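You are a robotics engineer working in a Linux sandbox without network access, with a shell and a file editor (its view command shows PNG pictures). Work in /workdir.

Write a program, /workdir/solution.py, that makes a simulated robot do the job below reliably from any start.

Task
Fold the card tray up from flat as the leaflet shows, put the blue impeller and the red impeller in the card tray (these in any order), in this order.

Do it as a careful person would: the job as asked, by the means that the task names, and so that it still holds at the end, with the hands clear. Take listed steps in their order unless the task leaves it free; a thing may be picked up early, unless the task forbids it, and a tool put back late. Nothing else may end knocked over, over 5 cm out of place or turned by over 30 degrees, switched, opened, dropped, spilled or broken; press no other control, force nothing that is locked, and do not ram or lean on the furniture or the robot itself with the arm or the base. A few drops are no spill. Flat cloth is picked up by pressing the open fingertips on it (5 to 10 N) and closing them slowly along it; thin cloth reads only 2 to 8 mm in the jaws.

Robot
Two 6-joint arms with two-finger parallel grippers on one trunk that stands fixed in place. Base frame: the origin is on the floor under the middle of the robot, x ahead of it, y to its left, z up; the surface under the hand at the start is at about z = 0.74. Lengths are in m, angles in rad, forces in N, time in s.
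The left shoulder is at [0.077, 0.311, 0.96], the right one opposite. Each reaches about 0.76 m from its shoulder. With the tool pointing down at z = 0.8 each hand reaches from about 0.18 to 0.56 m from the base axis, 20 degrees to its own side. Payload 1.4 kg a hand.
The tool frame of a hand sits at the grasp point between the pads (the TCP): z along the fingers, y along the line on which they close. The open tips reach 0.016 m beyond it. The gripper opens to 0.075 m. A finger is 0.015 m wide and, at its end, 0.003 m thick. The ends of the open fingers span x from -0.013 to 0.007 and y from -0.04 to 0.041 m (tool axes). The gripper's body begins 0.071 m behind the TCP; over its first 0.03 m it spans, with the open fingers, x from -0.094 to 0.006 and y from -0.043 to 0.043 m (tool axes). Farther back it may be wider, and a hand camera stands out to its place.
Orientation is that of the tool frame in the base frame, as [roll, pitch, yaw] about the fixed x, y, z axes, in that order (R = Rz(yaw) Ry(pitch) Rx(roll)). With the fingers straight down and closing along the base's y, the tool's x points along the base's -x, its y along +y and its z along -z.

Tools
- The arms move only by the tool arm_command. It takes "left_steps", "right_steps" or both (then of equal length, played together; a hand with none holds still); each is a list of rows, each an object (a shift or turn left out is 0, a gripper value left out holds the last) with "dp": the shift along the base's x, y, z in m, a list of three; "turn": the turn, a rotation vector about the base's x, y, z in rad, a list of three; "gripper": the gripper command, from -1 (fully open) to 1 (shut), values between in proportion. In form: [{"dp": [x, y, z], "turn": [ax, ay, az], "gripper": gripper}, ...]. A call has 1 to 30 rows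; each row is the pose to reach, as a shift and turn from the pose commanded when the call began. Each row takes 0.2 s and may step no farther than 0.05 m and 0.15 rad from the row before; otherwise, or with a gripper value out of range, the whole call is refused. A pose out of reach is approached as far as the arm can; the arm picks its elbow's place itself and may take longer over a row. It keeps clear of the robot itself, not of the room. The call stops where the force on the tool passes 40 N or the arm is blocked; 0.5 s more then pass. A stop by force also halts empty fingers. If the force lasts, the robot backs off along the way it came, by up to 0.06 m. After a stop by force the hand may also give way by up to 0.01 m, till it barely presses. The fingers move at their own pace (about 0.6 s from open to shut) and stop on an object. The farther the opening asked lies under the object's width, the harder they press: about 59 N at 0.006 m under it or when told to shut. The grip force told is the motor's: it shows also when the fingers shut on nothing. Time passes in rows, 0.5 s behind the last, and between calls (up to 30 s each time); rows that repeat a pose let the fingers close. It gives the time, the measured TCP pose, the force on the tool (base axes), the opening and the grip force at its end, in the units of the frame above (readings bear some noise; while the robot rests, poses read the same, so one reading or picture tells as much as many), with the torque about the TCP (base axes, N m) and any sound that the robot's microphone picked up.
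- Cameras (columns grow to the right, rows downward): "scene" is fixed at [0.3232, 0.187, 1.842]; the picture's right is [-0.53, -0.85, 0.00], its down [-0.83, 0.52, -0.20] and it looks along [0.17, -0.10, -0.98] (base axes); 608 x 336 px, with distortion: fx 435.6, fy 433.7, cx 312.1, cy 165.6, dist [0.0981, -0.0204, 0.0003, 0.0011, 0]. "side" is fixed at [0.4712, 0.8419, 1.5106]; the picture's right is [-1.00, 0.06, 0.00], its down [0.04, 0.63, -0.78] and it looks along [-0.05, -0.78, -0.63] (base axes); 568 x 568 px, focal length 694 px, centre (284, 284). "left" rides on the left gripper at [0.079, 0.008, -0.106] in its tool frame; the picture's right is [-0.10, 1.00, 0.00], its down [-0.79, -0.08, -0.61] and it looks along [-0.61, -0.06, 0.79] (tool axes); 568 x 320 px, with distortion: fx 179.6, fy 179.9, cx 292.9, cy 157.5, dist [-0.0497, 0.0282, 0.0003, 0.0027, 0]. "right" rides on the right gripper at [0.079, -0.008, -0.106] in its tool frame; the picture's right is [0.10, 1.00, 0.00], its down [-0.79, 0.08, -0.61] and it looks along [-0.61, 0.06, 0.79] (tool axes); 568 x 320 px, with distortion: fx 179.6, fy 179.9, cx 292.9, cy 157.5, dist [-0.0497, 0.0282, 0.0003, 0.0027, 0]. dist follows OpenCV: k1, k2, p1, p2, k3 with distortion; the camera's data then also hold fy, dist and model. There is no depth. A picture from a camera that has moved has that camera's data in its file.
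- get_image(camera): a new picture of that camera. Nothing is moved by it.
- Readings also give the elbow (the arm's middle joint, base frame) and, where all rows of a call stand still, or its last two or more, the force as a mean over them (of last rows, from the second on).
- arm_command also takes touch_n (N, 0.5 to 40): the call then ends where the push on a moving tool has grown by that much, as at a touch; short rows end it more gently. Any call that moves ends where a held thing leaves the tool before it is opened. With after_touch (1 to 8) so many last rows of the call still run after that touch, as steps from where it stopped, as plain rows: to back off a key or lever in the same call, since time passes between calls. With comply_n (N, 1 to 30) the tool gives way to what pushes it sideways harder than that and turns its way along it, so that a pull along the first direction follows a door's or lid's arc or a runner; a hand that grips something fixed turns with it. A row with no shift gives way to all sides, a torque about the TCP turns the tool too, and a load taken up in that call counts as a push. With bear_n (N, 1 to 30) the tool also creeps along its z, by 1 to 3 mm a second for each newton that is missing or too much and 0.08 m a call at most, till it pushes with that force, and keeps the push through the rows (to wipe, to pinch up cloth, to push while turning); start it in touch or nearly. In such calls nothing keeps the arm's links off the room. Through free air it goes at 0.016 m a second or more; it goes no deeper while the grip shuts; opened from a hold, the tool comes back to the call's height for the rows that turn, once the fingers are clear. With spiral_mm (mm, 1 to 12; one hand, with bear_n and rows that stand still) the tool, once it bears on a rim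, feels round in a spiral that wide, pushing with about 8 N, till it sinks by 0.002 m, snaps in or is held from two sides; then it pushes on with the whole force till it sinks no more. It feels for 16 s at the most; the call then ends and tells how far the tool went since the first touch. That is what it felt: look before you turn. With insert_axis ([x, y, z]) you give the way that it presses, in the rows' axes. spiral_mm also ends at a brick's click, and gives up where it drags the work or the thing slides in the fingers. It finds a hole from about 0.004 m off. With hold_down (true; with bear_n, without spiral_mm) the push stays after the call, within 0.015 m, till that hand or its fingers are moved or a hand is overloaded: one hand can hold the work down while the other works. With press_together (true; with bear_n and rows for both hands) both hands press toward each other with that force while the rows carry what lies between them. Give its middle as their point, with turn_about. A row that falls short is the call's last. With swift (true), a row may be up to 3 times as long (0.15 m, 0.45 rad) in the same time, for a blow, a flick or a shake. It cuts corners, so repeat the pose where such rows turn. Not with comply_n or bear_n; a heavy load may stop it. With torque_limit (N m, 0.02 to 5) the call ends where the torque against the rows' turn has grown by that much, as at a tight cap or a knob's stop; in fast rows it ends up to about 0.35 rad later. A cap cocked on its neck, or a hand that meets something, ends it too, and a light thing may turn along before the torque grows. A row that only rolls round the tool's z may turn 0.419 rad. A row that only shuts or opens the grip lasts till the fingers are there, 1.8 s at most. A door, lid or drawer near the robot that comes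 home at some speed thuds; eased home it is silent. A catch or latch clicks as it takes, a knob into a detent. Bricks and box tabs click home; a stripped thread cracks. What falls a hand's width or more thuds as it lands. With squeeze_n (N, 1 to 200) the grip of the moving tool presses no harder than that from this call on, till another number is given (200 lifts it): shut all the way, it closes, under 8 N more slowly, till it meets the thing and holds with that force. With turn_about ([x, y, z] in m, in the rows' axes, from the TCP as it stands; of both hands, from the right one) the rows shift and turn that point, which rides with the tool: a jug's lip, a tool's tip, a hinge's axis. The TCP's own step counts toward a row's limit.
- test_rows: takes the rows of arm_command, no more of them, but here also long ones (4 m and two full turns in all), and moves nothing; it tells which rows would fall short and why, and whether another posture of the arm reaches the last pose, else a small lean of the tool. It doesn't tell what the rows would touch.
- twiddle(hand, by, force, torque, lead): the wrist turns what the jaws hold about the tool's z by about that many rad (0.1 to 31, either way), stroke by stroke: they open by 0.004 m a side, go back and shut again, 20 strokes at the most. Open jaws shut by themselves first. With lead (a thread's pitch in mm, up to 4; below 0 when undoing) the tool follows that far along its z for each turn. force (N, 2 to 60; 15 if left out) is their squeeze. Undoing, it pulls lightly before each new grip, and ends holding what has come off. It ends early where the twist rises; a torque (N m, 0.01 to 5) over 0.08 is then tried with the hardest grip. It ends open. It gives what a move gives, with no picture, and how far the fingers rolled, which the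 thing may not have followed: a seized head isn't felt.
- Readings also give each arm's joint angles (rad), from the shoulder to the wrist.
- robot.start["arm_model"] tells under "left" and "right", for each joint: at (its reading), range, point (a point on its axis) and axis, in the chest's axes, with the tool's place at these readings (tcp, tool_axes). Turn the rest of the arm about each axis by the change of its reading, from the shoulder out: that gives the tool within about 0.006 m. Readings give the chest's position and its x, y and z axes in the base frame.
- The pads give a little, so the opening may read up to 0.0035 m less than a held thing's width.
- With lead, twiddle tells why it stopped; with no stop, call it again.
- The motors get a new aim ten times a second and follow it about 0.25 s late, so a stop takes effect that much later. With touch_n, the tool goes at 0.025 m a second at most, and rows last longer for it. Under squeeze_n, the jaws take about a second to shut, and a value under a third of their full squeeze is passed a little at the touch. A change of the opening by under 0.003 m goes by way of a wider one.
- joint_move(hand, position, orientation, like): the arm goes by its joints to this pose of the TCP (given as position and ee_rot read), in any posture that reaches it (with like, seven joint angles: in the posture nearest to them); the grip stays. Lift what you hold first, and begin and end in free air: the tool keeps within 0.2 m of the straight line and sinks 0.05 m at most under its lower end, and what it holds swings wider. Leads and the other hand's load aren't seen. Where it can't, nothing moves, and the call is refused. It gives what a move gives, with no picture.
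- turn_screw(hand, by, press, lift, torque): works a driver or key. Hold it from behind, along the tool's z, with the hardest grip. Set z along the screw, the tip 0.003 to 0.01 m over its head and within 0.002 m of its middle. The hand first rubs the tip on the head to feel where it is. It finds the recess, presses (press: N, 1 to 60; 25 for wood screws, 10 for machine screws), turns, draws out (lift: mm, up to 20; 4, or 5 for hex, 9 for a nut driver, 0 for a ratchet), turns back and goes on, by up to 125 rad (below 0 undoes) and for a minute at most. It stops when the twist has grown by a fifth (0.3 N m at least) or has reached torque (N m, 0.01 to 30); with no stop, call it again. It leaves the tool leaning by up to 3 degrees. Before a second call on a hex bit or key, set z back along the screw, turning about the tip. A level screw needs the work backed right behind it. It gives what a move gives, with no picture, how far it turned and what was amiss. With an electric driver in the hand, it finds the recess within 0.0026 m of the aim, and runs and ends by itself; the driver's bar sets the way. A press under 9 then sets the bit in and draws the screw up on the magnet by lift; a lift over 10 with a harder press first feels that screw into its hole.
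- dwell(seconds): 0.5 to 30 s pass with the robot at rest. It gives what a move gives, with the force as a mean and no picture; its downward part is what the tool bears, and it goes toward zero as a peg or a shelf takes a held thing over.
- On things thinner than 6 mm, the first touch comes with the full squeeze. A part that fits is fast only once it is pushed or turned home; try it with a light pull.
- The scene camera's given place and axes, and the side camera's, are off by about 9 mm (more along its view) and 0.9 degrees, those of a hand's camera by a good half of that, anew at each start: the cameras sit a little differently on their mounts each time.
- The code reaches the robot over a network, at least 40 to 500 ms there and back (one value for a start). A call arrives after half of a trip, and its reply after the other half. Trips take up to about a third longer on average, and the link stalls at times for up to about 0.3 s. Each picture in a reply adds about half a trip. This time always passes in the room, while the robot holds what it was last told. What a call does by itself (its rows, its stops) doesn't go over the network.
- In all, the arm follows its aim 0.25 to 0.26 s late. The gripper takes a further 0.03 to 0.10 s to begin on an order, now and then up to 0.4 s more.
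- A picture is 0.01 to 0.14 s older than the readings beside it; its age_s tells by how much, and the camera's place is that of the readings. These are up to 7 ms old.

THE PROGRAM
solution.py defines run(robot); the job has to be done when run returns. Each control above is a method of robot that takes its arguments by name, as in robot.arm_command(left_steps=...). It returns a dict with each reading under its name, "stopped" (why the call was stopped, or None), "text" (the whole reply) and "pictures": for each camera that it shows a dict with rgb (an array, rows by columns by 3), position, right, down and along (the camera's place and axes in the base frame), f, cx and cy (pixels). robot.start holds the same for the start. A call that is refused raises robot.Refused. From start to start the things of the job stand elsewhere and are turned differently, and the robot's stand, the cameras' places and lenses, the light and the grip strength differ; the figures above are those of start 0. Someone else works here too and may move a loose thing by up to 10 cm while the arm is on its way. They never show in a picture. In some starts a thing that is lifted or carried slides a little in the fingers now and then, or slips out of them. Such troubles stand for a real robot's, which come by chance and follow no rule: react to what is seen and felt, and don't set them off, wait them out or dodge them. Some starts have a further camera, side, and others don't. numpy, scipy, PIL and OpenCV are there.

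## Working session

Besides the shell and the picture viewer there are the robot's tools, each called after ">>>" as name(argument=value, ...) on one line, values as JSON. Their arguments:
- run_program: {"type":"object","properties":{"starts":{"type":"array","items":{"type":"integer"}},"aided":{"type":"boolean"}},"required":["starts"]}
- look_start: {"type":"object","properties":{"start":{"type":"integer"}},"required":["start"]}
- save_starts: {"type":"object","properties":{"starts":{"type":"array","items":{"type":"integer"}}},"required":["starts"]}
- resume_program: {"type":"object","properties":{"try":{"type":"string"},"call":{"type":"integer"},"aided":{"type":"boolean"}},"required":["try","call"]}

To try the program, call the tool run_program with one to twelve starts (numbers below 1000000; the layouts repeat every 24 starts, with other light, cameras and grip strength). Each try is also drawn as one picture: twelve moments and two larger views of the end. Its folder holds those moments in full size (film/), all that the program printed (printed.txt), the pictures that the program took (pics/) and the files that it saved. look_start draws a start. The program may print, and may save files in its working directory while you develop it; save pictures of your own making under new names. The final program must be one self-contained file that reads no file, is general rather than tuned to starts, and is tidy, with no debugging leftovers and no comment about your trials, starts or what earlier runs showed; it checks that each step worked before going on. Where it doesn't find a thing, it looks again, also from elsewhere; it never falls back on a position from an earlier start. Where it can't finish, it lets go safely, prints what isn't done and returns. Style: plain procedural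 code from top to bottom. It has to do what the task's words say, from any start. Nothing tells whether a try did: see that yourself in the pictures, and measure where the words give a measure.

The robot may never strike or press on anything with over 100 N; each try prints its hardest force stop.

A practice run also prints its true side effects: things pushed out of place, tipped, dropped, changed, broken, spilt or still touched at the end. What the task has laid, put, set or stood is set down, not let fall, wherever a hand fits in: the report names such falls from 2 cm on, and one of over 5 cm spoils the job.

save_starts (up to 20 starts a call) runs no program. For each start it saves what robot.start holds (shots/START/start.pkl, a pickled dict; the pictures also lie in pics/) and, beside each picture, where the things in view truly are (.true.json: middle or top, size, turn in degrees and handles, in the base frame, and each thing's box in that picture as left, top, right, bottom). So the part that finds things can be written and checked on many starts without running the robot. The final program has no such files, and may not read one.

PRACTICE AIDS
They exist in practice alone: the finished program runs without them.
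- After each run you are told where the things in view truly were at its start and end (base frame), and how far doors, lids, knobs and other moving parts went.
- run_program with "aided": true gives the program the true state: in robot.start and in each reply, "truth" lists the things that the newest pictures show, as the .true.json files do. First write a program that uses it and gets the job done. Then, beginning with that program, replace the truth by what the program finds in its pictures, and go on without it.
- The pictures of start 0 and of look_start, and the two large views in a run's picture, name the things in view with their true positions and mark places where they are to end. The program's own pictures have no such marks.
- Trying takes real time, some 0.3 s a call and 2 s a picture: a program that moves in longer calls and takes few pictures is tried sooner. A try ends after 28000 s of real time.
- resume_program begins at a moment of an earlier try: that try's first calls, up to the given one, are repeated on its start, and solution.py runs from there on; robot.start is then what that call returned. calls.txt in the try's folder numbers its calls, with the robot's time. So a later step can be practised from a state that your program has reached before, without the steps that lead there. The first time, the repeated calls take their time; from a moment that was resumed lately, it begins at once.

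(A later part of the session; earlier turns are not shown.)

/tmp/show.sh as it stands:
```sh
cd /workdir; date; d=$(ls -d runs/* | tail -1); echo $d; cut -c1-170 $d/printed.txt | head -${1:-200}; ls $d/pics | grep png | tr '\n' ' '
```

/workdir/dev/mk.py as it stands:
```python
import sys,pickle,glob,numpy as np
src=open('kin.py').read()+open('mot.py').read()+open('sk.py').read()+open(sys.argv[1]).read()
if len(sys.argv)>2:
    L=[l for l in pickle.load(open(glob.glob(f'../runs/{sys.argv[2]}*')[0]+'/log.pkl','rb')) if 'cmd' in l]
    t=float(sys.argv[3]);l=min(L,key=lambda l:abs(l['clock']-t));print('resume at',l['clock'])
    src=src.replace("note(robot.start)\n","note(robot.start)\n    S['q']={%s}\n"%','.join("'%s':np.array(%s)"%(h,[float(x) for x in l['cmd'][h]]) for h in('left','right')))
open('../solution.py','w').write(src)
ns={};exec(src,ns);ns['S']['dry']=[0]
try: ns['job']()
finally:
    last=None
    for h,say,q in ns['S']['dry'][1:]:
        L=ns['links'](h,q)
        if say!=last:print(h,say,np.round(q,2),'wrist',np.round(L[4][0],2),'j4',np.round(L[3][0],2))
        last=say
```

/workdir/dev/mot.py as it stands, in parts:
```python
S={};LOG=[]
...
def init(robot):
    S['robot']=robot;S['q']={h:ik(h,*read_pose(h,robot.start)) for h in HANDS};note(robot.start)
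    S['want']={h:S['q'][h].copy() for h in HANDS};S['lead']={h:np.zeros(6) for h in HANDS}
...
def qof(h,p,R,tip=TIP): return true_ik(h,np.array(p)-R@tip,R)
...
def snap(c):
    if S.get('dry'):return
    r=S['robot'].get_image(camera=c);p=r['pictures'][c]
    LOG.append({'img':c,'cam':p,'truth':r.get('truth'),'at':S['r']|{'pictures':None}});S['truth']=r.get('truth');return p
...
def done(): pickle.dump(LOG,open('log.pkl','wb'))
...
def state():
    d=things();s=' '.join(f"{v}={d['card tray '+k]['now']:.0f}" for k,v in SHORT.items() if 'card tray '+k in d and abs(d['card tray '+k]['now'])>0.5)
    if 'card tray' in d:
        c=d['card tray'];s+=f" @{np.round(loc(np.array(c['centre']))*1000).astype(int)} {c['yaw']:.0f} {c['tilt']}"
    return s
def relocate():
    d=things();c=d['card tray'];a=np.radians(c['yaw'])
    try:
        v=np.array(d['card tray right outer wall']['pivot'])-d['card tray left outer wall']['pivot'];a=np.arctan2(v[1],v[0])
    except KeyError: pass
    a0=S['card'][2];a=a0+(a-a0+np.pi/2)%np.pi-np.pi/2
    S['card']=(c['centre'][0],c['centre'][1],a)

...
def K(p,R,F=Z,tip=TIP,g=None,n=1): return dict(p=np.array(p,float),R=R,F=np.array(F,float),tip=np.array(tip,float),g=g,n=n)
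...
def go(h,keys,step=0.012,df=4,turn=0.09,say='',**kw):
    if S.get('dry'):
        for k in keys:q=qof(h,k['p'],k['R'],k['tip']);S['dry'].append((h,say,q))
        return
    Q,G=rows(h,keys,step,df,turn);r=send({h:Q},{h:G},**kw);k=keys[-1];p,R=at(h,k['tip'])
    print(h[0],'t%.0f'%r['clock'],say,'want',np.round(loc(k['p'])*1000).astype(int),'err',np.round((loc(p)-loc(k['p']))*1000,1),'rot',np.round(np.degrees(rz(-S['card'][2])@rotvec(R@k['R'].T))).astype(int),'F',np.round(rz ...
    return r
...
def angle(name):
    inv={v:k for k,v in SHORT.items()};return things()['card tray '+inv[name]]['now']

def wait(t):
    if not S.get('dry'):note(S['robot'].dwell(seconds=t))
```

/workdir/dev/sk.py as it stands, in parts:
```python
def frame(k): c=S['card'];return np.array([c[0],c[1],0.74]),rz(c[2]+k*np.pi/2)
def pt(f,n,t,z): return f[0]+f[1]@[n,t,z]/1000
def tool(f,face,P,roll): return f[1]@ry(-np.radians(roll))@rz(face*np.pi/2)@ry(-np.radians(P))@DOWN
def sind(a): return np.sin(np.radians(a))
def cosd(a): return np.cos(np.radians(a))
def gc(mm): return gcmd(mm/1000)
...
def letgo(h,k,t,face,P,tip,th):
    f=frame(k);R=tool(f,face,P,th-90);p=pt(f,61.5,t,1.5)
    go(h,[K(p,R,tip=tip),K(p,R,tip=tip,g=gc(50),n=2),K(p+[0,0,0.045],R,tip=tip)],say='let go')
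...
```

>>> resume_program(try="020_start16", call=61, aided=true)

```text
start 16: the program crashed; ended at 172 s after 24 calls; force stops 0; side effects: sample tray is still touched; sample tray left front ear is still touched; sample tray left inner is still touched; picture: runs/021_start16/film.png
truly, at the start (base frame, m): card tray middle [0.452, 0.013, 0.741], turned 90.0 degrees; blue impeller middle [0.731, -0.324, 0.763], turned 85.0 degrees; card tray inside top [0.448, 0.013, 0.743], turned 90.0 degrees; red impeller middle [0.301, 0.288, 0.763], turned 134.0 degrees; card tray right back ear middle [0.362, 0.135, 0.741], turned to 0.0 degrees (shut 90.0, open 0.0); card tray right wall top middle [0.451, 0.173, 0.741], turned to 0.0 degrees (shut 90.0, open 0.0); card tray right outer wall middle [0.451, 0.141, 0.741], turned to 0.0 degrees (shut 90.0, open 0.0); card tray right inner wall middle [0.45, 0.205, 0.741], turned to 0.0 degrees (shut 90.0, open 0.0); card tray back wall middle [0.361, 0.013, 0.741], turned to 0.0 degrees (shut 90.0, open 0.0); card tray right front ear middle [0.54, 0.136, 0.741], turned to 0.0 degrees (shut 90.0, open 0.0); new disc middle [0.46, 0.39, 0.748], turned -82.0 degrees; card tray left back ear middle [0.363, -0.11, 0.741], turned to 0.0 degrees (shut 90.0, open 0.0); card tray front wall middle [0.542, 0.014, 0.741], turned to 0.0 degrees (shut 90.0, open 0.0); card tray left outer wall middle [0.453, -0.114, 0.741], turned to 0.0 degrees (shut 90.0, open 0.0); card tray left wall top middle [0.453, -0.147, 0.741], turned to 0.0 degrees (shut 90.0, open 0.0); card tray left inner wall middle [0.453, -0.178, 0.741], turned to 0.0 degrees (shut 90.0, open 0.0)
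truly, at the end (base frame, m): card tray middle [0.41, -0.039, 0.742], turned 70.0 degrees; blue impeller middle [0.731, -0.324, 0.763], turned 85.0 degrees; card tray inside top [0.407, -0.038, 0.743], turned 70.0 degrees; red impeller middle [0.301, 0.288, 0.763], turned 134.0 degrees; card tray left inner wall middle [0.363, -0.167, 0.756], turned to 129.2 degrees (shut 90.0, open 0.0); card tray left outer wall middle [0.366, -0.159, 0.741], turned to -0.0 degrees (shut 90.0, open 0.0); card tray left back ear middle [0.331, -0.118, 0.777], turned to 75.9 degrees (shut 90.0, open 0.0); card tray left wall top middle [0.355, -0.189, 0.743], turned to 26.5 degrees (shut 90.0, open 0.0); card tray left front ear middle [0.415, -0.149, 0.775], turned to 75.5 degrees (shut 90.0, open 0.0); card tray right outer wall middle [0.455, 0.08, 0.742], turned to 0.4 degrees (shut 90.0, open 0.0); card tray back wall middle [0.342, -0.014, 0.769], turned to 67.9 degrees (shut 90.0, open 0.0); card tray front wall middle [0.475, -0.063, 0.77], turned to 76.6 degrees (shut 90.0, open 0.0); card tray right back ear middle [0.385, 0.1, 0.767], turned to -0.1 degrees (shut 90.0, open 0.0); card tray right front ear middle [0.517, 0.052, 0.769], turned to -0.4 degrees (shut 90.0, open 0.0); card tray right wall top middle [0.466, 0.111, 0.742], turned to -0.0 degrees (shut 90.0, open 0.0); card tray right inner wall middle [0.477, 0.14, 0.742], turned to 0.0 degrees (shut 90.0, open 0.0)
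truly, parts that move: card tray right back ear turns from 90 (shut) to 0 (open) degrees: 0 at the start, -0.1 to 0 on the way, -0.1 at the end; card tray right wall top turns from 90 (shut) to 0 (open) degrees: 0 at the start, 0 to 0 on the way, -0 at the end; card tray right outer wall turns from 90 (shut) to 0 (open) degrees: 0 at the start, 0 to 0.6 on the way, 0.4 at the end; card tray right inner wall turns from 90 (shut) to 0 (open) degrees: 0 at the start, 0 to 0 on the way, 0 at the end; card tray back wall turns from 90 (shut) to 0 (open) degrees: 0 at the start, 0 to 89.3 on the way, 67.9 at the end; card tray right front ear turns from 90 (shut) to 0 (open) degrees: 0 at the start, -0.4 to 0 on the way, -0.4 at the end; card tray left back ear turns from 90 (shut) to 0 (open) degrees: 0 at the start, -0.2 to 130.3 on the way, 75.9 at the end; card tray front wall turns from 90 (shut) to 0 (open) degrees: 0 at the start, 0 to 78.4 on the way, 76.6 at the end
[ 5 -1 -4] gap 51.9/1 F=68 B=72 lf=65 lb=70 Li=8 Ro=1 @[0 0 1] 71 0
r t155 lift want [-192    0   45] err [-3.9  0.1  1.9] rot [0 1 0] F [2 0 1] gap 55.1/4 F=68 B=72 lf=65 lb=70 Lo=13 Lt=10 Li=21 Ro=1 @[0 0 1] 71 0
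r t158 lift want [-130    0   90] err [ 2.3 -1.2  2.8] rot [ 0 -1  0] F [ 2  0 -1] gap 49.9/1 F=68 B=70 lf=77 lb=78 Lo=63 Lt=9 Li=19 Ro=1 @[0 0 1] 71 0
r t159 up want [-100    0   95] err [ 5.5 -2.1  1.5] rot [ 0 -1  0] F [1 0 0] gap 49.9/1 F=68 B=70 lf=88 lb=88 Lo=86 Lt=7 Li=16 Ro=1 @[0 0 1] 71 0
r t161 over want [-54   0  66] err [-3.4 -2.5 -1. ] rot [-1  0 -1] F [ 1  1 -4] gap 49.9/0 F=68 B=70 lf=107 lb=108 Lo=96 Lt=30 Li=60 Ro=1 @[0 0 1] 71 0
r t164 shut want [-54   0  68] err [ 3.6 -2.5 -3.8] rot [-1  0  0] F [ 0  0 -3] gap 8.1/0 F=67 B=70 lf=98 lb=97 Lo=92 Lt=28 Li=67 Ro=1 @[0 0 1] 71 0
r t166 open want [-51   0  68] err [12.6 -5.4  4.7] rot [-1 -3  0] F [-1  0 -5] gap 60.0/0 F=67 B=70 lf=78 lb=80 Lo=66 Lt=33 Li=70 Ro=1 @[0 0 1] 71 0
r t167 down want [-53   0  42] err [-36.4   5.2 -14.7] rot [1 7 0] F [ 3  1 -1] gap 60.3/2 F=78 B=70 lf=55 lb=70 Lo=13 Lt=36 Li=82 Ro=1 @[0 0 1] 71 0
r t169 down want [-64   0  27] err [-43.    5.4 -13.1] rot [1 9 0] F [ 4  1 -2] gap 46.1/2 F=78 B=70 lf=64 lb=70 Lt=36 Li=99 Ro=1 @[0 0 1] 71 0
r t170 down want [-78   0  20] err [-39.2   6.5  -7.5] rot [1 9 1] F [ 5  1 -3] gap 33.1/11 F=78 B=70 lf=73 lb=74 Lt=24 Li=127 Ro=1 @[1 0 1] 71 0
STOP stopped in row 4 (right hand): the held thing left the tool; the commanded pose is now the measured one
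   ** ['stopped in row 4 (right hand): the held thing left the tool; the commanded pose is now the measured one']
Traceback (most recent call last):
  File "solution.py", line 323, in run
    try: job()
         ~~~^^
  File "solution.py", line 320, in job
    flap('right',2,1,10)
    ~~~~^^^^^^^^^^^^^^^^
  File "solution.py", line 300, in flap
    go(h,[key(90,20,0,0,r=0,tip=tA(10),g=gc(4),n=4)],say='click');snap('side')
    ~~^^^^^^^^^^^^^^^^^^^^^^^^^^^^^^^^^^^^^^^^^^^^^^^^^^^^^^^^^^^
  File "solution.py", line 212, in go
    Q,G=rows(h,keys,step,df,turn);r=send({h:Q},{h:G},**kw);k=keys[-1];p,R=at(h,k['tip'])
                                    ~~~~^^^^^^^^^^^^^^^^^^
  File "solution.py", line 93, in send
    raise RuntimeError('short')
RuntimeError: short
```

```bash
cd /workdir; /tmp/show.sh 12; tail -26 runs/021*/calls.txt | tr '\n' ';'; python3 - <<'E'
from PIL import Image
import glob
F=sorted(glob.glob('runs/021*/pics/*side.png'))
im=Image.new('RGB',(4*400,2*400))
for i,f in enumerate(F[:8]): im.paste(Image.open(f).crop((90,220,290,420)).resize((400,400),Image.LANCZOS),(i%4*400,i//4*400))
im.save('v/a.png')
E
```

```text
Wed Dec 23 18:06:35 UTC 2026
runs/021_start16
r t142 press want [-172    0    2] err [-1.1  0.8  2.4] rot [0 0 0] F [ -1   0 -20] gap 70.5/0 F=71 B=72 lf=66 lb=70 Ro=1 @[0 0 1] 71 0
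r t144 shut want [-170    0    2] err [-3.8  2.2  1.3] rot [0 1 0] F [  0   0 -19] gap 58.6/5 F=71 B=72 lf=65 lb=70 Ro=1 @[0 0 1] 71 0
r t145 pivot want [-154    0    3] err [-7.3  2.5  2.1] rot [0 1 0] F [ -1   0 -15] gap 57.1/7 F=71 B=72 lf=65 lb=70 Lt=8 Li=15 Ro=1 @[0 0 1] 71 0
r t148 pivot want [-154    0    3] err [-10.1   2.6   3.8] rot [0 2 0] F [  0   0 -15] gap 50.2/1 F=71 B=72 lf=67 lb=70 Lt=8 Li=26 Ro=1 @[0 0 1] 71 0
r t149 free want [-154    0   25] err [0.2 0.8 0.5] rot [0 0 0] F [0 0 2] gap 75.1/0 F=68 B=72 lf=66 lb=70 Li=8 Ro=1 @[0 0 1] 71 0
r t153 under want [-207    0    3] err [-15.1   1.9  -0.6] rot [ 1  4 -2] F [ 5 -1 -4] gap 51.9/1 F=68 B=72 lf=65 lb=70 Li=8 Ro=1 @[0 0 1] 71 0
r t155 lift want [-192    0   45] err [-3.9  0.1  1.9] rot [0 1 0] F [2 0 1] gap 55.1/4 F=68 B=72 lf=65 lb=70 Lo=13 Lt=10 Li=21 Ro=1 @[0 0 1] 71 0
r t158 lift want [-130    0   90] err [ 2.3 -1.2  2.8] rot [ 0 -1  0] F [ 2  0 -1] gap 49.9/1 F=68 B=70 lf=77 lb=78 Lo=63 Lt=9 Li=19 Ro=1 @[0 0 1] 71 0
r t159 up want [-100    0   95] err [ 5.5 -2.1  1.5] rot [ 0 -1  0] F [1 0 0] gap 49.9/1 F=68 B=70 lf=88 lb=88 Lo=86 Lt=7 Li=16 Ro=1 @[0 0 1] 71 0
r t161 over want [-54   0  66] err [-3.4 -2.5 -1. ] rot [-1  0 -1] F [ 1  1 -4] gap 49.9/0 F=68 B=70 lf=107 lb=108 Lo=96 Lt=30 Li=60 Ro=1 @[0 0 1] 71 0
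r t164 shut want [-54   0  68] err [ 3.6 -2.5 -3.8] rot [-1  0  0] F [ 0  0 -3] gap 8.1/0 F=67 B=70 lf=98 lb=97 Lo=92 Lt=28 Li=67 Ro=1 @[0 0 1] 71 0
r t166 open want [-51   0  68] err [12.6 -5.4  4.7] rot [-1 -3  0] F [-1  0 -5] gap 60.0/0 F=67 B=70 lf=78 lb=80 Lo=66 Lt=33 Li=70 Ro=1 @[0 0 1] 71 0
098_side.png 101_side.png 105_side.png 107_side.png 110_side.png 113_side.png 115_side.png 60 136.6 s arm_command;61 138.6 s arm_command;62 140.1 s arm_command;63 142.5 s arm_command;64 143.8 s arm_command;65 145.4 s arm_command;66 147.7 s arm_command;67 149.3 s arm_command;68 149.5 s get_image;69 153.2 s arm_command;70 155.4 s arm_command;71 155.5 s get_image;72 158.1 s arm_command;73 159.3 s arm_command;74 159.5 s get_image;75 161.4 s arm_command;76 161.6 s get_image;77 164.5 s arm_command;78 164.7 s get_image;79 166.2 s arm_command;80 167.4 s arm_command;81 167.6 s get_image;82 169.0 s arm_command;83 169.2 s get_image;84 170.5 s arm_command;85 172.2 s arm_command;
```

View /workdir/v/a.png

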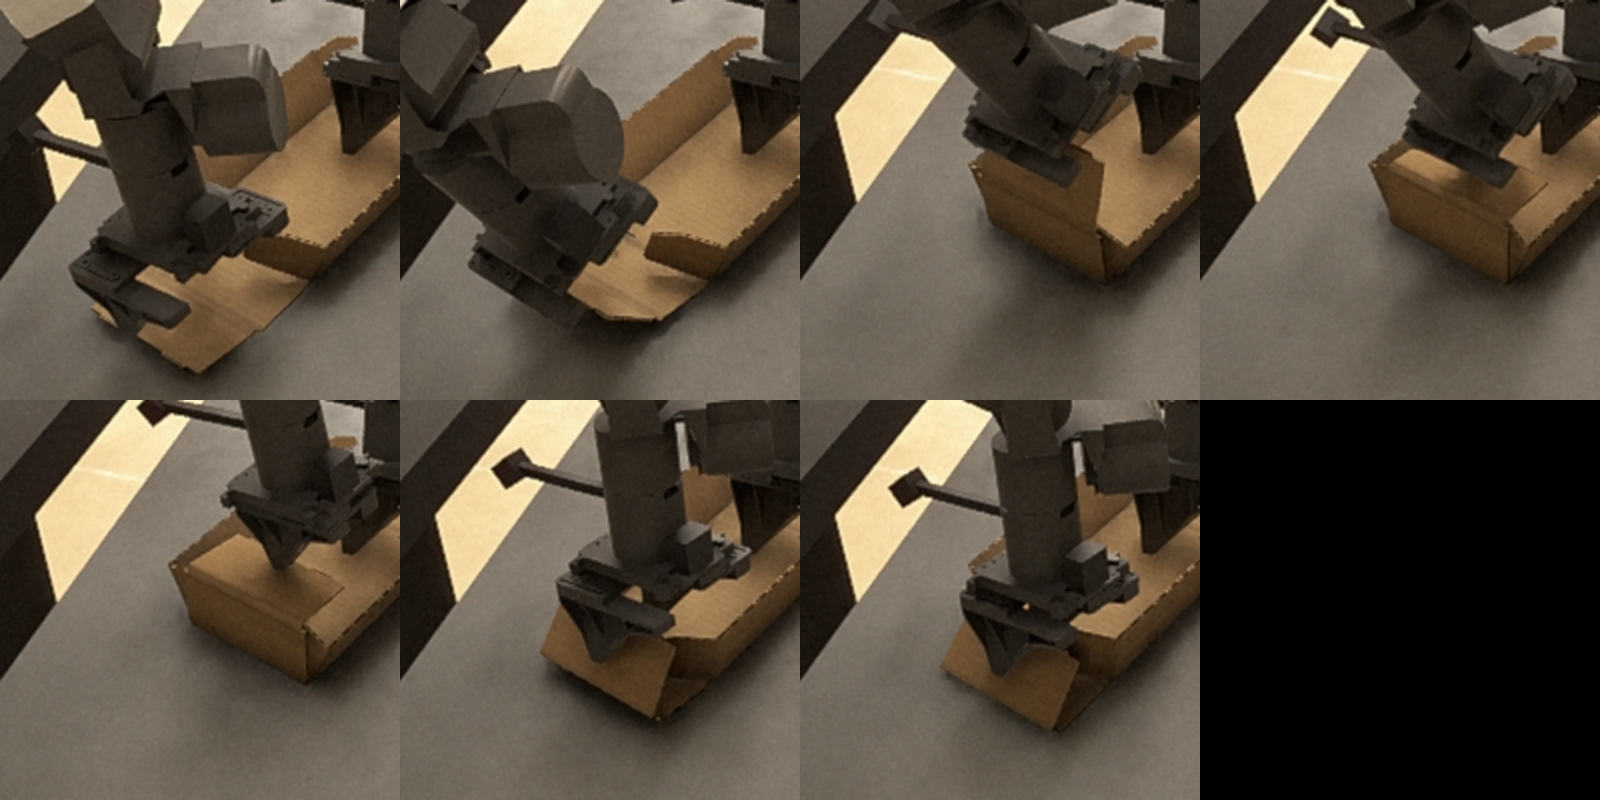

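```bash
cd /workdir/dev; cat >> sk.py <<'E'
def over(h,k,face,P,sig=25,t=0):
    f=frame(k);R=lambda r:tool(f,face,P,r);tB=lambda g:np.array([-1,-face*g/2,16])/1000;tA=lambda g:np.array([-1,face*g/2,16])/1000
    def key(u,z,Fn=0,Fz=0,r=-sig,tip=tB(50),**kw): return K(pt(f,u,t,z),R(r),f[1]@[Fn,0,Fz],tip=tip,**kw)
    go(h,[key(75,92,-3.5,-1.5),key(58,76,-2.5,-3.5),key(55,70,-2,-4)],say='over')
    go(h,[key(55,70,-2,-4,tip=tB(25),g=gc(25),n=2),key(55,70,-2,-4,tip=tB(0),g=1,n=2),key(54,71,-2,-4,r=10,tip=tB(0))],say='shut');snap('side')
    go(h,[key(54,71,-2,-4,r=10,tip=tA(20),g=gc(20),n=2),key(54,71,-2,-4,r=10,tip=tA(40),g=gc(40),n=2),key(54,71,-2,-4,r=10,tip=tA(62),g=gc(62),n=3)],say='open')
    go(h,[key(54,66,-2,-4,r=-15,tip=tA(62))],say='catch');snap('side')
    go(h,[key(54,50,-2.5,-4.5,r=-10,tip=tA(50),g=gc(50),n=3)],say='down');snap('side')
    go(h,[key(58,36,-3.5,-4,r=-8,tip=tA(44),g=gc(43),n=3)],say='down')
    go(h,[key(66,27,-4.5,-3,r=-6,tip=tA(35),g=gc(33),n=3)],say='down');snap('side')
    go(h,[key(78,22,-5,-2,r=-3,tip=tA(22),g=gc(20),n=3)],say='down')
    go(h,[key(90,20,-4,0,r=0,tip=tA(10),g=gc(4),n=4)],say='pinch');snap('side')
    go(h,[key(90,20,0,-12,r=0,tip=tA(10),g=1,n=4)],say='seat');snap('side')
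    go(h,[key(90,20,0,0,r=0,tip=tA(10)),key(80,20,0,0,r=0,tip=tA(30),g=gc(30),n=3),key(80,100,r=0,tip=tA(30))],say='off');snap('side')
E
cat > e13.py <<'E'
def ang(name,dry): return dry if S.get('dry') else angle(name)
def reloc():
    if not S.get('dry'):relocate()
def job():
    S['card']=(0.409,-0.037,np.radians(71));reloc()
    S['g']={'right':gc(50),'left':1}
    if not S.get('dry'):
        f=frame(2);S['want']['right']=qof('right',pt(f,100,0,95),tool(f,1,10,-25),np.array([-1,-25,16])/1000)
    over('right',2,1,10)
def run(robot):
    init(robot)
    try: job()
    finally: done()
E
python3 mk.py e13.py 021 159.3 | head -1
```

```text
resume at 159.3
```

>>> resume_program(try="021_start16", call=73, aided=true)

```text
start 16: the program ran to its end; ended at 182 s after 18 calls; force stops 0; side effects: sample tray is still touched; sample tray left inner is still touched; picture: runs/022_start16/film.png
truly, at the start (base frame, m): card tray middle [0.452, 0.013, 0.741], turned 90.0 degrees; blue impeller middle [0.731, -0.324, 0.763], turned 85.0 degrees; card tray inside top [0.448, 0.013, 0.743], turned 90.0 degrees; red impeller middle [0.301, 0.288, 0.763], turned 134.0 degrees; card tray right back ear middle [0.362, 0.135, 0.741], turned to 0.0 degrees (shut 90.0, open 0.0); card tray right wall top middle [0.451, 0.173, 0.741], turned to 0.0 degrees (shut 90.0, open 0.0); card tray right outer wall middle [0.451, 0.141, 0.741], turned to 0.0 degrees (shut 90.0, open 0.0); card tray right inner wall middle [0.45, 0.205, 0.741], turned to 0.0 degrees (shut 90.0, open 0.0); card tray back wall middle [0.361, 0.013, 0.741], turned to 0.0 degrees (shut 90.0, open 0.0); card tray right front ear middle [0.54, 0.136, 0.741], turned to 0.0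 degrees (shut 90.0, open 0.0); new disc middle [0.46, 0.39, 0.748], turned -82.0 degrees; card tray left back ear middle [0.363, -0.11, 0.741], turned to 0.0 degrees (shut 90.0, open 0.0); card tray front wall middle [0.542, 0.014, 0.741], turned to 0.0 degrees (shut 90.0, open 0.0); card tray left outer wall middle [0.453, -0.114, 0.741], turned to 0.0 degrees (shut 90.0, open 0.0); card tray left wall top middle [0.453, -0.147, 0.741], turned to 0.0 degrees (shut 90.0, open 0.0); card tray left inner wall middle [0.453, -0.178, 0.741], turned to 0.0 degrees (shut 90.0, open 0.0)
truly, at the end (base frame, m): card tray middle [0.409, -0.037, 0.741], turned 71.0 degrees; blue impeller middle [0.731, -0.324, 0.763], turned 85.0 degrees; card tray inside top [0.405, -0.035, 0.743], turned 71.0 degrees; red impeller middle [0.301, 0.288, 0.763], turned 134.0 degrees; card tray left inner wall middle [0.371, -0.149, 0.819], turned to 50.0 degrees (shut 90.0, open 0.0); card tray left wall top middle [0.366, -0.163, 0.792], turned to 18.2 degrees (shut 90.0, open 0.0); card tray right outer wall middle [0.449, 0.084, 0.742], turned to 0.6 degrees (shut 90.0, open 0.0); card tray back wall middle [0.345, -0.015, 0.77], turned to 78.2 degrees (shut 90.0, open 0.0); card tray left back ear middle [0.34, -0.113, 0.774], turned to 91.7 degrees (shut 90.0, open 0.0); card tray front wall middle [0.476, -0.059, 0.769], turned to 71.6 degrees (shut 90.0, open 0.0); card tray left outer wall middle [0.372, -0.146, 0.765], turned to 54.6 degrees (shut 90.0, open 0.0); card tray left front ear middle [0.421, -0.138, 0.776], turned to 95.4 degrees (shut 90.0, open 0.0); card tray right back ear middle [0.384, 0.101, 0.769], turned to -0.1 degrees (shut 90.0, open 0.0); card tray right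 front ear middle [0.514, 0.057, 0.768], turned to -0.4 degrees (shut 90.0, open 0.0); card tray right wall top middle [0.46, 0.115, 0.742], turned to -0.0 degrees (shut 90.0, open 0.0); card tray right inner wall middle [0.47, 0.145, 0.742], turned to 0.0 degrees (shut 90.0, open 0.0)
truly, parts that move: card tray right back ear turns from 90 (shut) to 0 (open) degrees: 0 at the start, -0.1 to 0 on the way, -0.1 at the end; card tray right wall top turns from 90 (shut) to 0 (open) degrees: 0 at the start, 0 to 0 on the way, -0 at the end; card tray right outer wall turns from 90 (shut) to 0 (open) degrees: 0 at the start, 0 to 0.6 on the way, 0.6 at the end; card tray right inner wall turns from 90 (shut) to 0 (open) degrees: 0 at the start, 0 to 0 on the way, 0 at the end; card tray back wall turns from 90 (shut) to 0 (open) degrees: 0 at the start, 0 to 90.2 on the way, 78.2 at the end; card tray right front ear turns from 90 (shut) to 0 (open) degrees: 0 at the start, -0.4 to 0 on the way, -0.4 at the end; card tray left back ear turns from 90 (shut) to 0 (open) degrees: 0 at the start, 0 to 161 on the way, 91.7 at the end; card tray front wall turns from 90 (shut) to 0 (open) degrees: 0 at the start, 0 to 92.2 on the way, 71.6 at the end
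r t161 over want [-55   0  70] err [-1.4 -2.4 -0.1] rot [0 0 0] F [ 3  0 -5] gap 49.9/0 F=68 B=70 lf=111 lb=111 Lo=98 Lt=34 Li=42 Ro=1 @[0 0 1] 71 0
r t164 shut want [-54   0  71] err [11.  -2.8 -5.4] rot [-1 -2  0] F [ 1  0 -2] gap 0.0/30 F=67 B=69 lf=92 lb=92 Lo=89 Lt=32 Li=62 Ro=1 @[0 0 1] 71 0
r t167 open want [-54   0  71] err [ 8.6 -4.4 -3.3] rot [-1 -2  0] F [ 0  1 -1] gap 62.1/0 F=67 B=69 lf=69 lb=70 Lo=50 Lt=33 Li=65 Ro=1 @[0 0 1] 71 0
r t168 catch want [-54   0  66] err [-2.4 -0.8 16.1] rot [-1  0  0] F [  6  -1 -12] gap 61.8/0 F=69 B=69 lf=62 lb=70 Lo=37 Lt=34 Li=75 Ro=1 @[0 0 1] 71 0
r t170 down want [-54   0  50] err [-6.8 -0.1 23.8] rot [0 1 0] F [  8  -2 -20] gap 50.2/1 F=68 B=69 lf=67 lb=70 Lo=43 Lt=30 Li=80 Ro=1 @[0 0 1] 71 0
r t172 down want [-58   0  36] err [37.2 -2.6 35.6] rot [-1 -8  1] F [  3  -3 -13] gap 43.8/0 F=85 B=85 lf=159 lb=156 Lo=87 Lt=30 Li=77 Ro=1 @[1 0 1] 71 0
r t173 down want [-66   0  27] err [41.4 -2.5 40. ] rot [ 0 -9  1] F [  4  -3 -14] gap 34.2/0 F=88 B=87 lf=163 lb=160 Lo=88 Lt=30 Li=77 Ro=1 @[1 0 1] 71 0
r t175 down want [-78   0  22] err [47.3 -3.4 39.8] rot [  0 -11   1] F [  4  -3 -16] gap 21.2/0 F=89 B=88 lf=165 lb=161 Lo=88 Lt=30 Li=77 Ro=1 @[1 0 1] 71 0
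r t177 pinch want [-90   0  20] err [51.8 -7.6 36.2] rot [ -1 -11   1] F [  2  -3 -12] gap 3.8/0 F=88 B=87 lf=161 lb=156 Lo=89 Lt=29 Li=77 Ro=1 @[1 0 1] 71 0
r t178 seat want [-90   0  20] err [51.8 -9.  33.1] rot [ -1 -11   1] F [ -1  -3 -23] gap 0.0/32 F=92 B=90 lf=163 lb=156 Lo=91 Lt=26 Li=80 Ro=1 @[1 0 1] 71 0
r t182 off want [-80   0 100] err [0.4 2.5 0.4] rot [0 0 0] F [0 0 0] gap 29.9/0 F=72 B=78 lf=95 lb=92 Lo=55 Lt=18 Li=50 Ro=1 @[0 0 1] 71 0
```

```bash
cd /workdir; cat > /tmp/sides.py <<'E'
from PIL import Image
import glob,sys
F=sorted(glob.glob(sorted(glob.glob('/workdir/runs/*'))[-1]+'/pics/*side.png'))
x,y,w=[int(a) for a in sys.argv[1:4]]
F=F[-8:];im=Image.new('RGB',(4*350,((len(F)+3)//4)*350))
for i,f in enumerate(F): im.paste(Image.open(f).crop((x,y,x+w,y+w)).resize((350,350),Image.LANCZOS),(i%4*350,i//4*350))
im.save('/workdir/v/a.png')
E
python3 /tmp/sides.py 130 220 180
```

```text
(no output)
```

View /workdir/v/a.png

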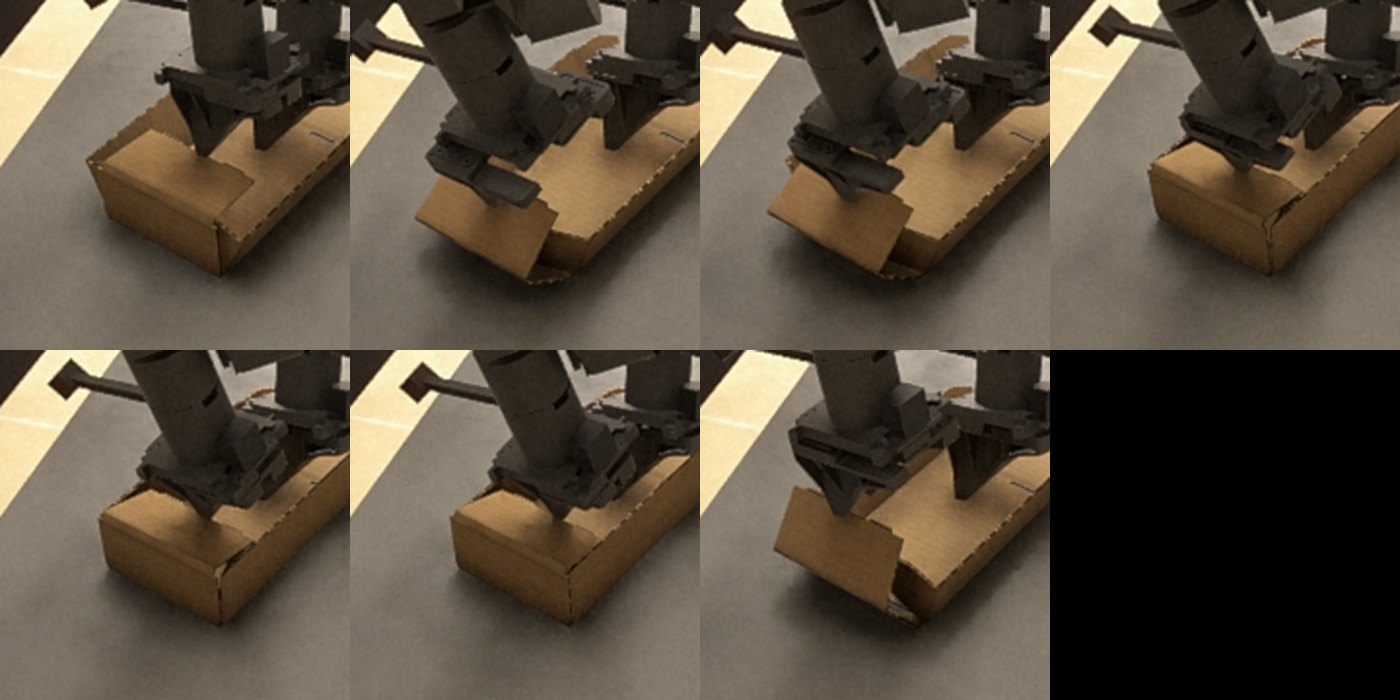

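```bash
cd /workdir/dev; cat >> sk.py <<'E'
def over(h,k,face,P,sig=25,t=0):
    f=frame(k);R=lambda r:tool(f,face,P,r);tB=lambda g:np.array([-1,-face*g/2,16])/1000;tA=lambda g:np.array([-1,face*g/2,16])/1000
    def key(u,z,Fn=0,Fz=0,r=-sig,tip=tA(50),**kw): return K(pt(f,u,t,z),R(r),f[1]@[Fn,0,Fz],tip=tip,**kw)
    go(h,[key(150,100,-0.5,tip=tB(50)),key(185,112,tip=tB(50)),key(198,112)],say='leave',step=0.02);snap('side')
    go(h,[key(195,74),key(170,76,-1),key(135,86,-2,0.5),key(100,93,-2.5,0)],say='up',step=0.015)
    go(h,[key(78,88,-3.5,-1.5),key(64,74,-1.5,-4.5)],say='over');snap('side')
    go(h,[key(58,58,-1.5,-5,r=-14,n=3)],say='down');snap('side')
    go(h,[key(60,42,-2.5,-5,r=-9,tip=tA(44),g=gc(43),n=3)],say='down')
    go(h,[key(68,30,-4,-4,r=-6,tip=tA(35),g=gc(33),n=3)],say='down');snap('side')
    go(h,[key(78,24,-5,-2,r=-3,tip=tA(22),g=gc(20),n=3)],say='down')
    go(h,[key(90,22,-4,0,r=0,tip=tA(10),g=gc(4),n=4)],say='pinch');snap('side')
    go(h,[key(90,22,0,-12,r=0,tip=tA(10),g=1,n=4)],say='seat');snap('side')
    go(h,[key(90,22,0,0,r=0,tip=tA(10)),key(80,22,0,0,r=0,tip=tA(30),g=gc(30),n=3),key(80,100,r=0,tip=tA(30))],say='off');snap('side')
E
python3 mk.py e13.py 021 159.3 | head -1
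```

```text
resume at 159.3
```

>>> resume_program(try="021_start16", call=73, aided=true)

```text
start 16: the program ran to its end; ended at 185 s after 17 calls; force stops 0; side effects: sample tray is still touched; picture: runs/023_start16/film.png
truly, at the start (base frame, m): card tray middle [0.452, 0.013, 0.741], turned 90.0 degrees; blue impeller middle [0.731, -0.324, 0.763], turned 85.0 degrees; card tray inside top [0.448, 0.013, 0.743], turned 90.0 degrees; red impeller middle [0.301, 0.288, 0.763], turned 134.0 degrees; card tray right back ear middle [0.362, 0.135, 0.741], turned to 0.0 degrees (shut 90.0, open 0.0); card tray right wall top middle [0.451, 0.173, 0.741], turned to 0.0 degrees (shut 90.0, open 0.0); card tray right outer wall middle [0.451, 0.141, 0.741], turned to 0.0 degrees (shut 90.0, open 0.0); card tray right inner wall middle [0.45, 0.205, 0.741], turned to 0.0 degrees (shut 90.0, open 0.0); card tray back wall middle [0.361, 0.013, 0.741], turned to 0.0 degrees (shut 90.0, open 0.0); card tray right front ear middle [0.54, 0.136, 0.741], turned to 0.0 degrees (shut 90.0, open 0.0); new disc middle [0.46, 0.39, 0.748], turned -82.0 degrees; card tray left back ear middle [0.363, -0.11, 0.741], turned to 0.0 degrees (shut 90.0, open 0.0); card tray front wall middle [0.542, 0.014, 0.741], turned to 0.0 degrees (shut 90.0, open 0.0); card tray left outer wall middle [0.453, -0.114, 0.741], turned to 0.0 degrees (shut 90.0, open 0.0); card tray left wall top middle [0.453, -0.147, 0.741], turned to 0.0 degrees (shut 90.0, open 0.0); card tray left inner wall middle [0.453, -0.178, 0.741], turned to 0.0 degrees (shut 90.0, open 0.0)
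truly, at the end (base frame, m): card tray middle [0.409, -0.036, 0.741], turned 71.0 degrees; blue impeller middle [0.731, -0.324, 0.763], turned 85.0 degrees; card tray inside top [0.405, -0.035, 0.743], turned 71.0 degrees; red impeller middle [0.301, 0.288, 0.763], turned 134.0 degrees; card tray left inner wall middle [0.371, -0.15, 0.818], turned to 53.8 degrees (shut 90.0, open 0.0); card tray left wall top middle [0.366, -0.164, 0.791], turned to 16.3 degrees (shut 90.0, open 0.0); card tray right outer wall middle [0.45, 0.085, 0.742], turned to 0.6 degrees (shut 90.0, open 0.0); card tray back wall middle [0.34, -0.013, 0.769], turned to 68.7 degrees (shut 90.0, open 0.0); card tray left back ear middle [0.331, -0.119, 0.777], turned to 72.2 degrees (shut 90.0, open 0.0); card tray front wall middle [0.477, -0.059, 0.769], turned to 68.1 degrees (shut 90.0, open 0.0); card tray left outer wall middle [0.372, -0.146, 0.765], turned to 53.1 degrees (shut 90.0, open 0.0); card tray left front ear middle [0.421, -0.149, 0.777], turned to 71.8 degrees (shut 90.0, open 0.0); card tray right back ear middle [0.38, 0.103, 0.767], turned to -0.1 degrees (shut 90.0, open 0.0); card tray right front ear middle [0.516, 0.057, 0.767], turned to -0.4 degrees (shut 90.0, open 0.0); card tray right wall top middle [0.46, 0.115, 0.742], turned to -0.0 degrees (shut 90.0, open 0.0); card tray right inner wall middle [0.47, 0.145, 0.742], turned to 0.0 degrees (shut 90.0, open 0.0)
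truly, parts that move: card tray right back ear turns from 90 (shut) to 0 (open) degrees: 0 at the start, -0.1 to 0 on the way, -0.1 at the end; card tray right wall top turns from 90 (shut) to 0 (open) degrees: 0 at the start, 0 to 0 on the way, -0 at the end; card tray right outer wall turns from 90 (shut) to 0 (open) degrees: 0 at the start, 0 to 0.6 on the way, 0.6 at the end; card tray right inner wall turns from 90 (shut) to 0 (open) degrees: 0 at the start, 0 to 0 on the way, 0 at the end; card tray back wall turns from 90 (shut) to 0 (open) degrees: 0 at the start, 0 to 70.1 on the way, 68.7 at the end; card tray right front ear turns from 90 (shut) to 0 (open) degrees: 0 at the start, -0.4 to 0 on the way, -0.4 at the end; card tray left back ear turns from 90 (shut) to 0 (open) degrees: 0 at the start, 0 to 108.9 on the way, 72.2 at the end; card tray front wall turns from 90 (shut) to 0 (open) degrees: 0 at the start, 0 to 68.1 on the way, 68.1 at the end
r t162 leave want [-198    0  112] err [-0.4 -0.2  0.9] rot [0 0 0] F [0 0 0] gap 49.9/0 F=68 B=70 lf=65 lb=70 Lo=40 Lt=1 Li=11 Ro=1 @[0 0 1] 71 0
r t165 up want [-100    0   93] err [4.6 0.8 2.4] rot [ 0 -1  0] F [0 0 2] gap 49.9/0 F=67 B=69 lf=89 lb=89 Lo=89 Lt=4 Li=13 Ro=1 @[0 0 1] 71 0
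r t166 over want [-64   0  74] err [ 2.8 -0.8 -1.6] rot [ 0 -1  0] F [-1  0 -3] gap 49.9/0 F=67 B=69 lf=107 lb=106 Lo=95 Lt=38 Li=33 Ro=1 @[0 0 1] 71 0
r t168 down want [-58   0  58] err [-1.3 -0.4  4.6] rot [0 0 0] F [ 2  0 -9] gap 49.9/0 F=67 B=69 lf=107 lb=108 Lo=96 Lt=27 Li=64 Ro=1 @[0 0 1] 71 0
r t169 down want [-60   0  42] err [ 8.5 -1.4 17. ] rot [ 0 -3  0] F [  4  -1 -15] gap 43.8/0 F=68 B=69 lf=108 lb=109 Lo=97 Lt=24 Li=71 Ro=1 @[0 0 1] 71 0
r t171 down want [-68   0  30] err [11.  -0.6 26.8] rot [ 1 -4  0] F [  7  -2 -19] gap 41.5/18 F=67 B=68 lf=105 lb=106 Lo=96 Lt=18 Li=80 Ro=1 @[1 0 1] 71 0
r t172 down want [-78   0  24] err [14.4 -0.2 31.6] rot [ 1 -5  0] F [  8  -2 -20] gap 41.2/8 F=67 B=69 lf=105 lb=106 Lo=96 Lt=17 Li=82 Ro=1 @[1 0 1] 71 0
r t174 pinch want [-90   0  22] err [20.7 -1.1 33.7] rot [ 1 -6  1] F [  6  -3 -18] gap 40.9/9 F=68 B=69 lf=105 lb=106 Lo=96 Lt=17 Li=82 Ro=1 @[1 0 1] 71 0
r t176 seat want [-90   0  22] err [19.6 -0.5 31. ] rot [ 1 -5  1] F [  2  -2 -29] gap 40.3/7 F=68 B=69 lf=104 lb=105 Lo=96 Lt=16 Li=84 Ro=1 @[1 0 1] 71 0
r t185 off want [-80   0 100] err [-0.8  1.1  1.8] rot [0 0 0] F [0 0 0] gap 31.9/0 F=68 B=69 lf=72 lb=72 Lo=53 Lt=16 Li=54 Ro=1 @[1 0 1] 71 0
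```

```bash
python3 /tmp/sides.py 130 220 180
```

```text
(no output)
```

View /workdir/v/a.png

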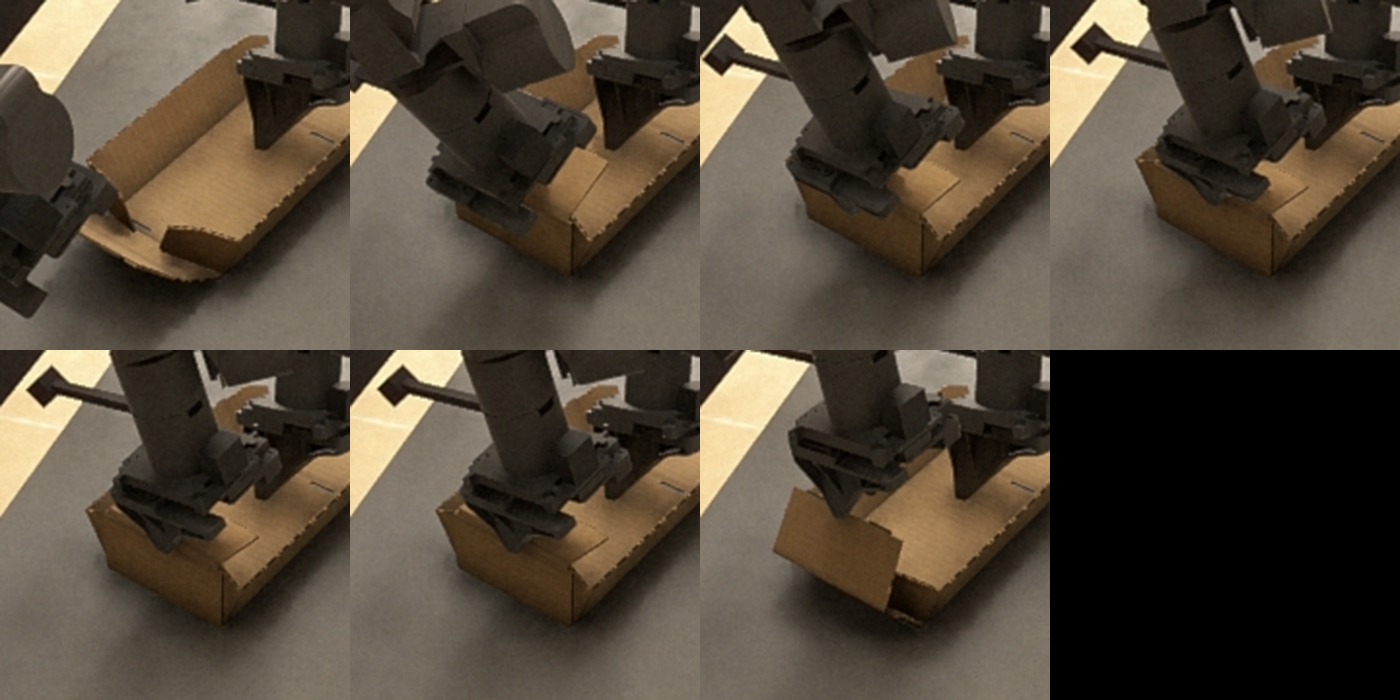

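```bash
cd /workdir/dev; cat > e12.py <<'E'
def ang(name,dry): return dry if S.get('dry') else angle(name)
def reloc():
    if not S.get('dry'):relocate()
def job():
    S['card']=(0.371,-0.02,np.radians(56));reloc()
    S['g']={'right':1,'left':-1}
    h,k,t,face,P='right',3,-40,1,15
    f=frame(k);R=tool(f,face,P,-10);up=f[1]@[sind(10),0,cosd(10)];tip=np.array([-1,0,16])/1000-R.T@up*(58-26)/1000
    wait(25)
    letgo(h,k,t,face,P,tip,84)
    wait(2);print(state())
    reloc();f=frame(k);R=lambda r:tool(f,face,P,r);tA=lambda g:np.array([-1,face*g/2,16])/1000
    def key(z,r,g,F=(0,0,0),**kw): return K(pt(f,3,t,z),R(r),f[1]@F,tip=tA(g),g=gc(g),**kw)
    go(h,[key(75,-2,75),key(12,-2,75),key(2,-2,75,n=2),key(3,-2,75,(0,0,-20))],df=8,say='press')
    F=(0,0,-22)
    go(h,[key(3,15,75,F)],say='roll');go(h,[key(3,30,72,F)],say='roll')
    for g in(60,50,40,32,26):go(h,[key(3,31,g,F,n=2)],say='close')
    snap('side');wait(3)
    go(h,[key(3,31,45,F,n=2),key(3,25,75,(0,0,-10),n=2),key(5,5,75),key(80,0,75)],say='off',df=8)
    snap('side')
def run(robot):
    init(robot)
    try: job()
    finally: done()
E
python3 mk.py e12.py 014 102.2 | head -1
```

```text
resume at 102.2Traceback (most recent call last):
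  File "/workdir/dev/mk.py", line 9, in <module>
    try: ns['job']()
         ~~~~~~~~~^^
  File "<string>", line 350, in job
  File "<string>", line 168, in state
  File "<string>", line 165, in things
KeyError: 'r'
```

>>> resume_program(try="014_start16", call=43, aided=true)

```text
start 16: the program ran to its end; ended at 154 s after 15 calls; force stops 0; side effects: none; picture: runs/024_start16/film.png
truly, at the start (base frame, m): card tray middle [0.452, 0.013, 0.741], turned 90.0 degrees; blue impeller middle [0.731, -0.324, 0.763], turned 85.0 degrees; card tray inside top [0.448, 0.013, 0.743], turned 90.0 degrees; red impeller middle [0.301, 0.288, 0.763], turned 134.0 degrees; card tray right back ear middle [0.362, 0.135, 0.741], turned to 0.0 degrees (shut 90.0, open 0.0); card tray right wall top middle [0.451, 0.173, 0.741], turned to 0.0 degrees (shut 90.0, open 0.0); card tray right outer wall middle [0.451, 0.141, 0.741], turned to 0.0 degrees (shut 90.0, open 0.0); card tray right inner wall middle [0.45, 0.205, 0.741], turned to 0.0 degrees (shut 90.0, open 0.0); card tray back wall middle [0.361, 0.013, 0.741], turned to 0.0 degrees (shut 90.0, open 0.0); card tray right front ear middle [0.54, 0.136, 0.741], turned to 0.0 degrees (shut 90.0, open 0.0); new disc middle [0.46, 0.39, 0.748], turned -82.0 degrees; card tray left back ear middle [0.363, -0.11, 0.741], turned to 0.0 degrees (shut 90.0, open 0.0); card tray front wall middle [0.542, 0.014, 0.741], turned to 0.0 degrees (shut 90.0, open 0.0); card tray left outer wall middle [0.453, -0.114, 0.741], turned to 0.0 degrees (shut 90.0, open 0.0); card tray left wall top middle [0.453, -0.147, 0.741], turned to 0.0 degrees (shut 90.0, open 0.0); card tray left inner wall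 middle [0.453, -0.178, 0.741], turned to 0.0 degrees (shut 90.0, open 0.0)
truly, at the end (base frame, m): card tray middle [0.366, -0.015, 0.741], turned 55.0 degrees; blue impeller middle [0.731, -0.324, 0.763], turned 85.0 degrees; card tray inside top [0.362, -0.013, 0.743], turned 55.0 degrees; red impeller middle [0.301, 0.288, 0.763], turned 134.0 degrees; card tray front wall middle [0.419, -0.052, 0.77], turned to 83.1 degrees (shut 90.0, open 0.0); card tray left front ear middle [0.348, -0.152, 0.769], turned to 0.9 degrees (shut 90.0, open 0.0); card tray left outer wall middle [0.293, -0.12, 0.742], turned to 0.0 degrees (shut 90.0, open 0.0); card tray back wall middle [0.31, 0.024, 0.77], turned to 76.9 degrees (shut 90.0, open 0.0); card tray left back ear middle [0.24, -0.076, 0.768], turned to -0.2 degrees (shut 90.0, open 0.0); card tray left wall top middle [0.274, -0.146, 0.742], turned to 0.0 degrees (shut 90.0, open 0.0); card tray left inner wall middle [0.256, -0.172, 0.742], turned to -0.0 degrees (shut 90.0, open 0.0); card tray right front ear middle [0.488, 0.048, 0.769], turned to 0.9 degrees (shut 90.0, open 0.0); card tray right outer wall middle [0.439, 0.09, 0.742], turned to 0.0 degrees (shut 90.0, open 0.0); card tray right back ear middle [0.38, 0.124, 0.769], turned to -0.1 degrees (shut 90.0, open 0.0); card tray right wall top middle [0.457, 0.116, 0.742], turned to -0.0 degrees (shut 90.0, open 0.0); card tray right inner wall middle [0.475, 0.142, 0.742], turned to 0.0 degrees (shut 90.0, open 0.0)
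truly, parts that move: card tray right back ear turns from 90 (shut) to 0 (open) degrees: 0 at the start, -0.1 to 0 on the way, -0.1 at the end; card tray right wall top turns from 90 (shut) to 0 (open) degrees: 0 at the start, 0 to 0 on the way, -0 at the end; card tray right outer wall turns from 90 (shut) to 0 (open) degrees: 0 at the start, 0 to 0.1 on the way, 0 at the end; card tray right inner wall turns from 90 (shut) to 0 (open) degrees: 0 at the start, 0 to 0 on the way, 0 at the end; card tray back wall turns from 90 (shut) to 0 (open) degrees: 0 at the start, 0 to 77 on the way, 76.9 at the end; card tray right front ear turns from 90 (shut) to 0 (open) degrees: 0 at the start, -12.5 to 0.9 on the way, 0.9 at the end; card tray left back ear turns from 90 (shut) to 0 (open) degrees: 0 at the start, -0.2 to 0 on the way, -0.2 at the end; card tray front wall turns from 90 (shut) to 0 (open) degrees: 0 at the start, 0 to 140.7 on the way, 83.1 at the end
r t132 let go want [-40 -62  46] err [-1.5  2.   0.2] rot [0 0 0] F [0 0 1] gap 49.9/0 F=80 B=77 lf=-1 rf=-1 @[4 1 1] 55 0
F=80 B=77 lf=-1 rf=-1 @[4 1 1] 55 0
r t138 press want [-40  -3   3] err [-1.8  0.2  1.2] rot [-1  0  0] F [  0  -3 -22] gap 75.1/0 F=80 B=77 lf=-1 rf=-1 @[0 0 1] 55 0
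r t139 roll want [-40  -3   3] err [-3.4  0.8  1.6] rot [1 0 0] F [ -1  -3 -18] gap 74.5/0 F=84 B=77 lf=-1 rf=-1 @[0 0 1] 55 0
r t141 roll want [-40  -3   3] err [-3.4  0.9  2.5] rot [0 1 0] F [  0  -2 -19] gap 73.9/0 F=95 B=77 lf=-1 rf=-1 @[0 0 1] 55 0
r t142 close want [-40  -3   3] err [-4.2  0.3  0.8] rot [0 1 0] F [  0  -2 -20] gap 58.9/0 F=110 B=77 lf=-1 rf=-1 @[0 0 1] 55 0
r t143 close want [-40  -3   3] err [-3.9 -0.3  1.7] rot [-1  1  1] F [  0  -2 -21] gap 49.0/0 F=120 B=77 lf=-1 rf=-1 @[0 0 1] 55 0
r t144 close want [-40  -3   3] err [-3.7 -2.   2.1] rot [-1  1  1] F [  0  -1 -22] gap 39.4/0 F=133 B=77 lf=-1 rf=-1 @[0 0 1] 55 0
r t145 close want [-40  -3   3] err [-4.  -7.6  2.6] rot [-3  1  0] F [  0   0 -22] gap 32.2/3 F=138 B=77 lf=-7 rf=-7 @[0 0 1] 55 0
r t146 close want [-40  -3   3] err [ -4.  -13.1   3.4] rot [-4  1  0] F [ -1   2 -22] gap 27.0/5 F=140 B=77 lf=-12 rf=-12 @[0 0 1] 55 0
r t154 off want [-40  -3  80] err [-0.3 -0.1  1.8] rot [0 0 0] F [0 0 0] gap 74.8/0 F=83 B=77 lf=1 rf=1 @[1 3 1] 55 0
```

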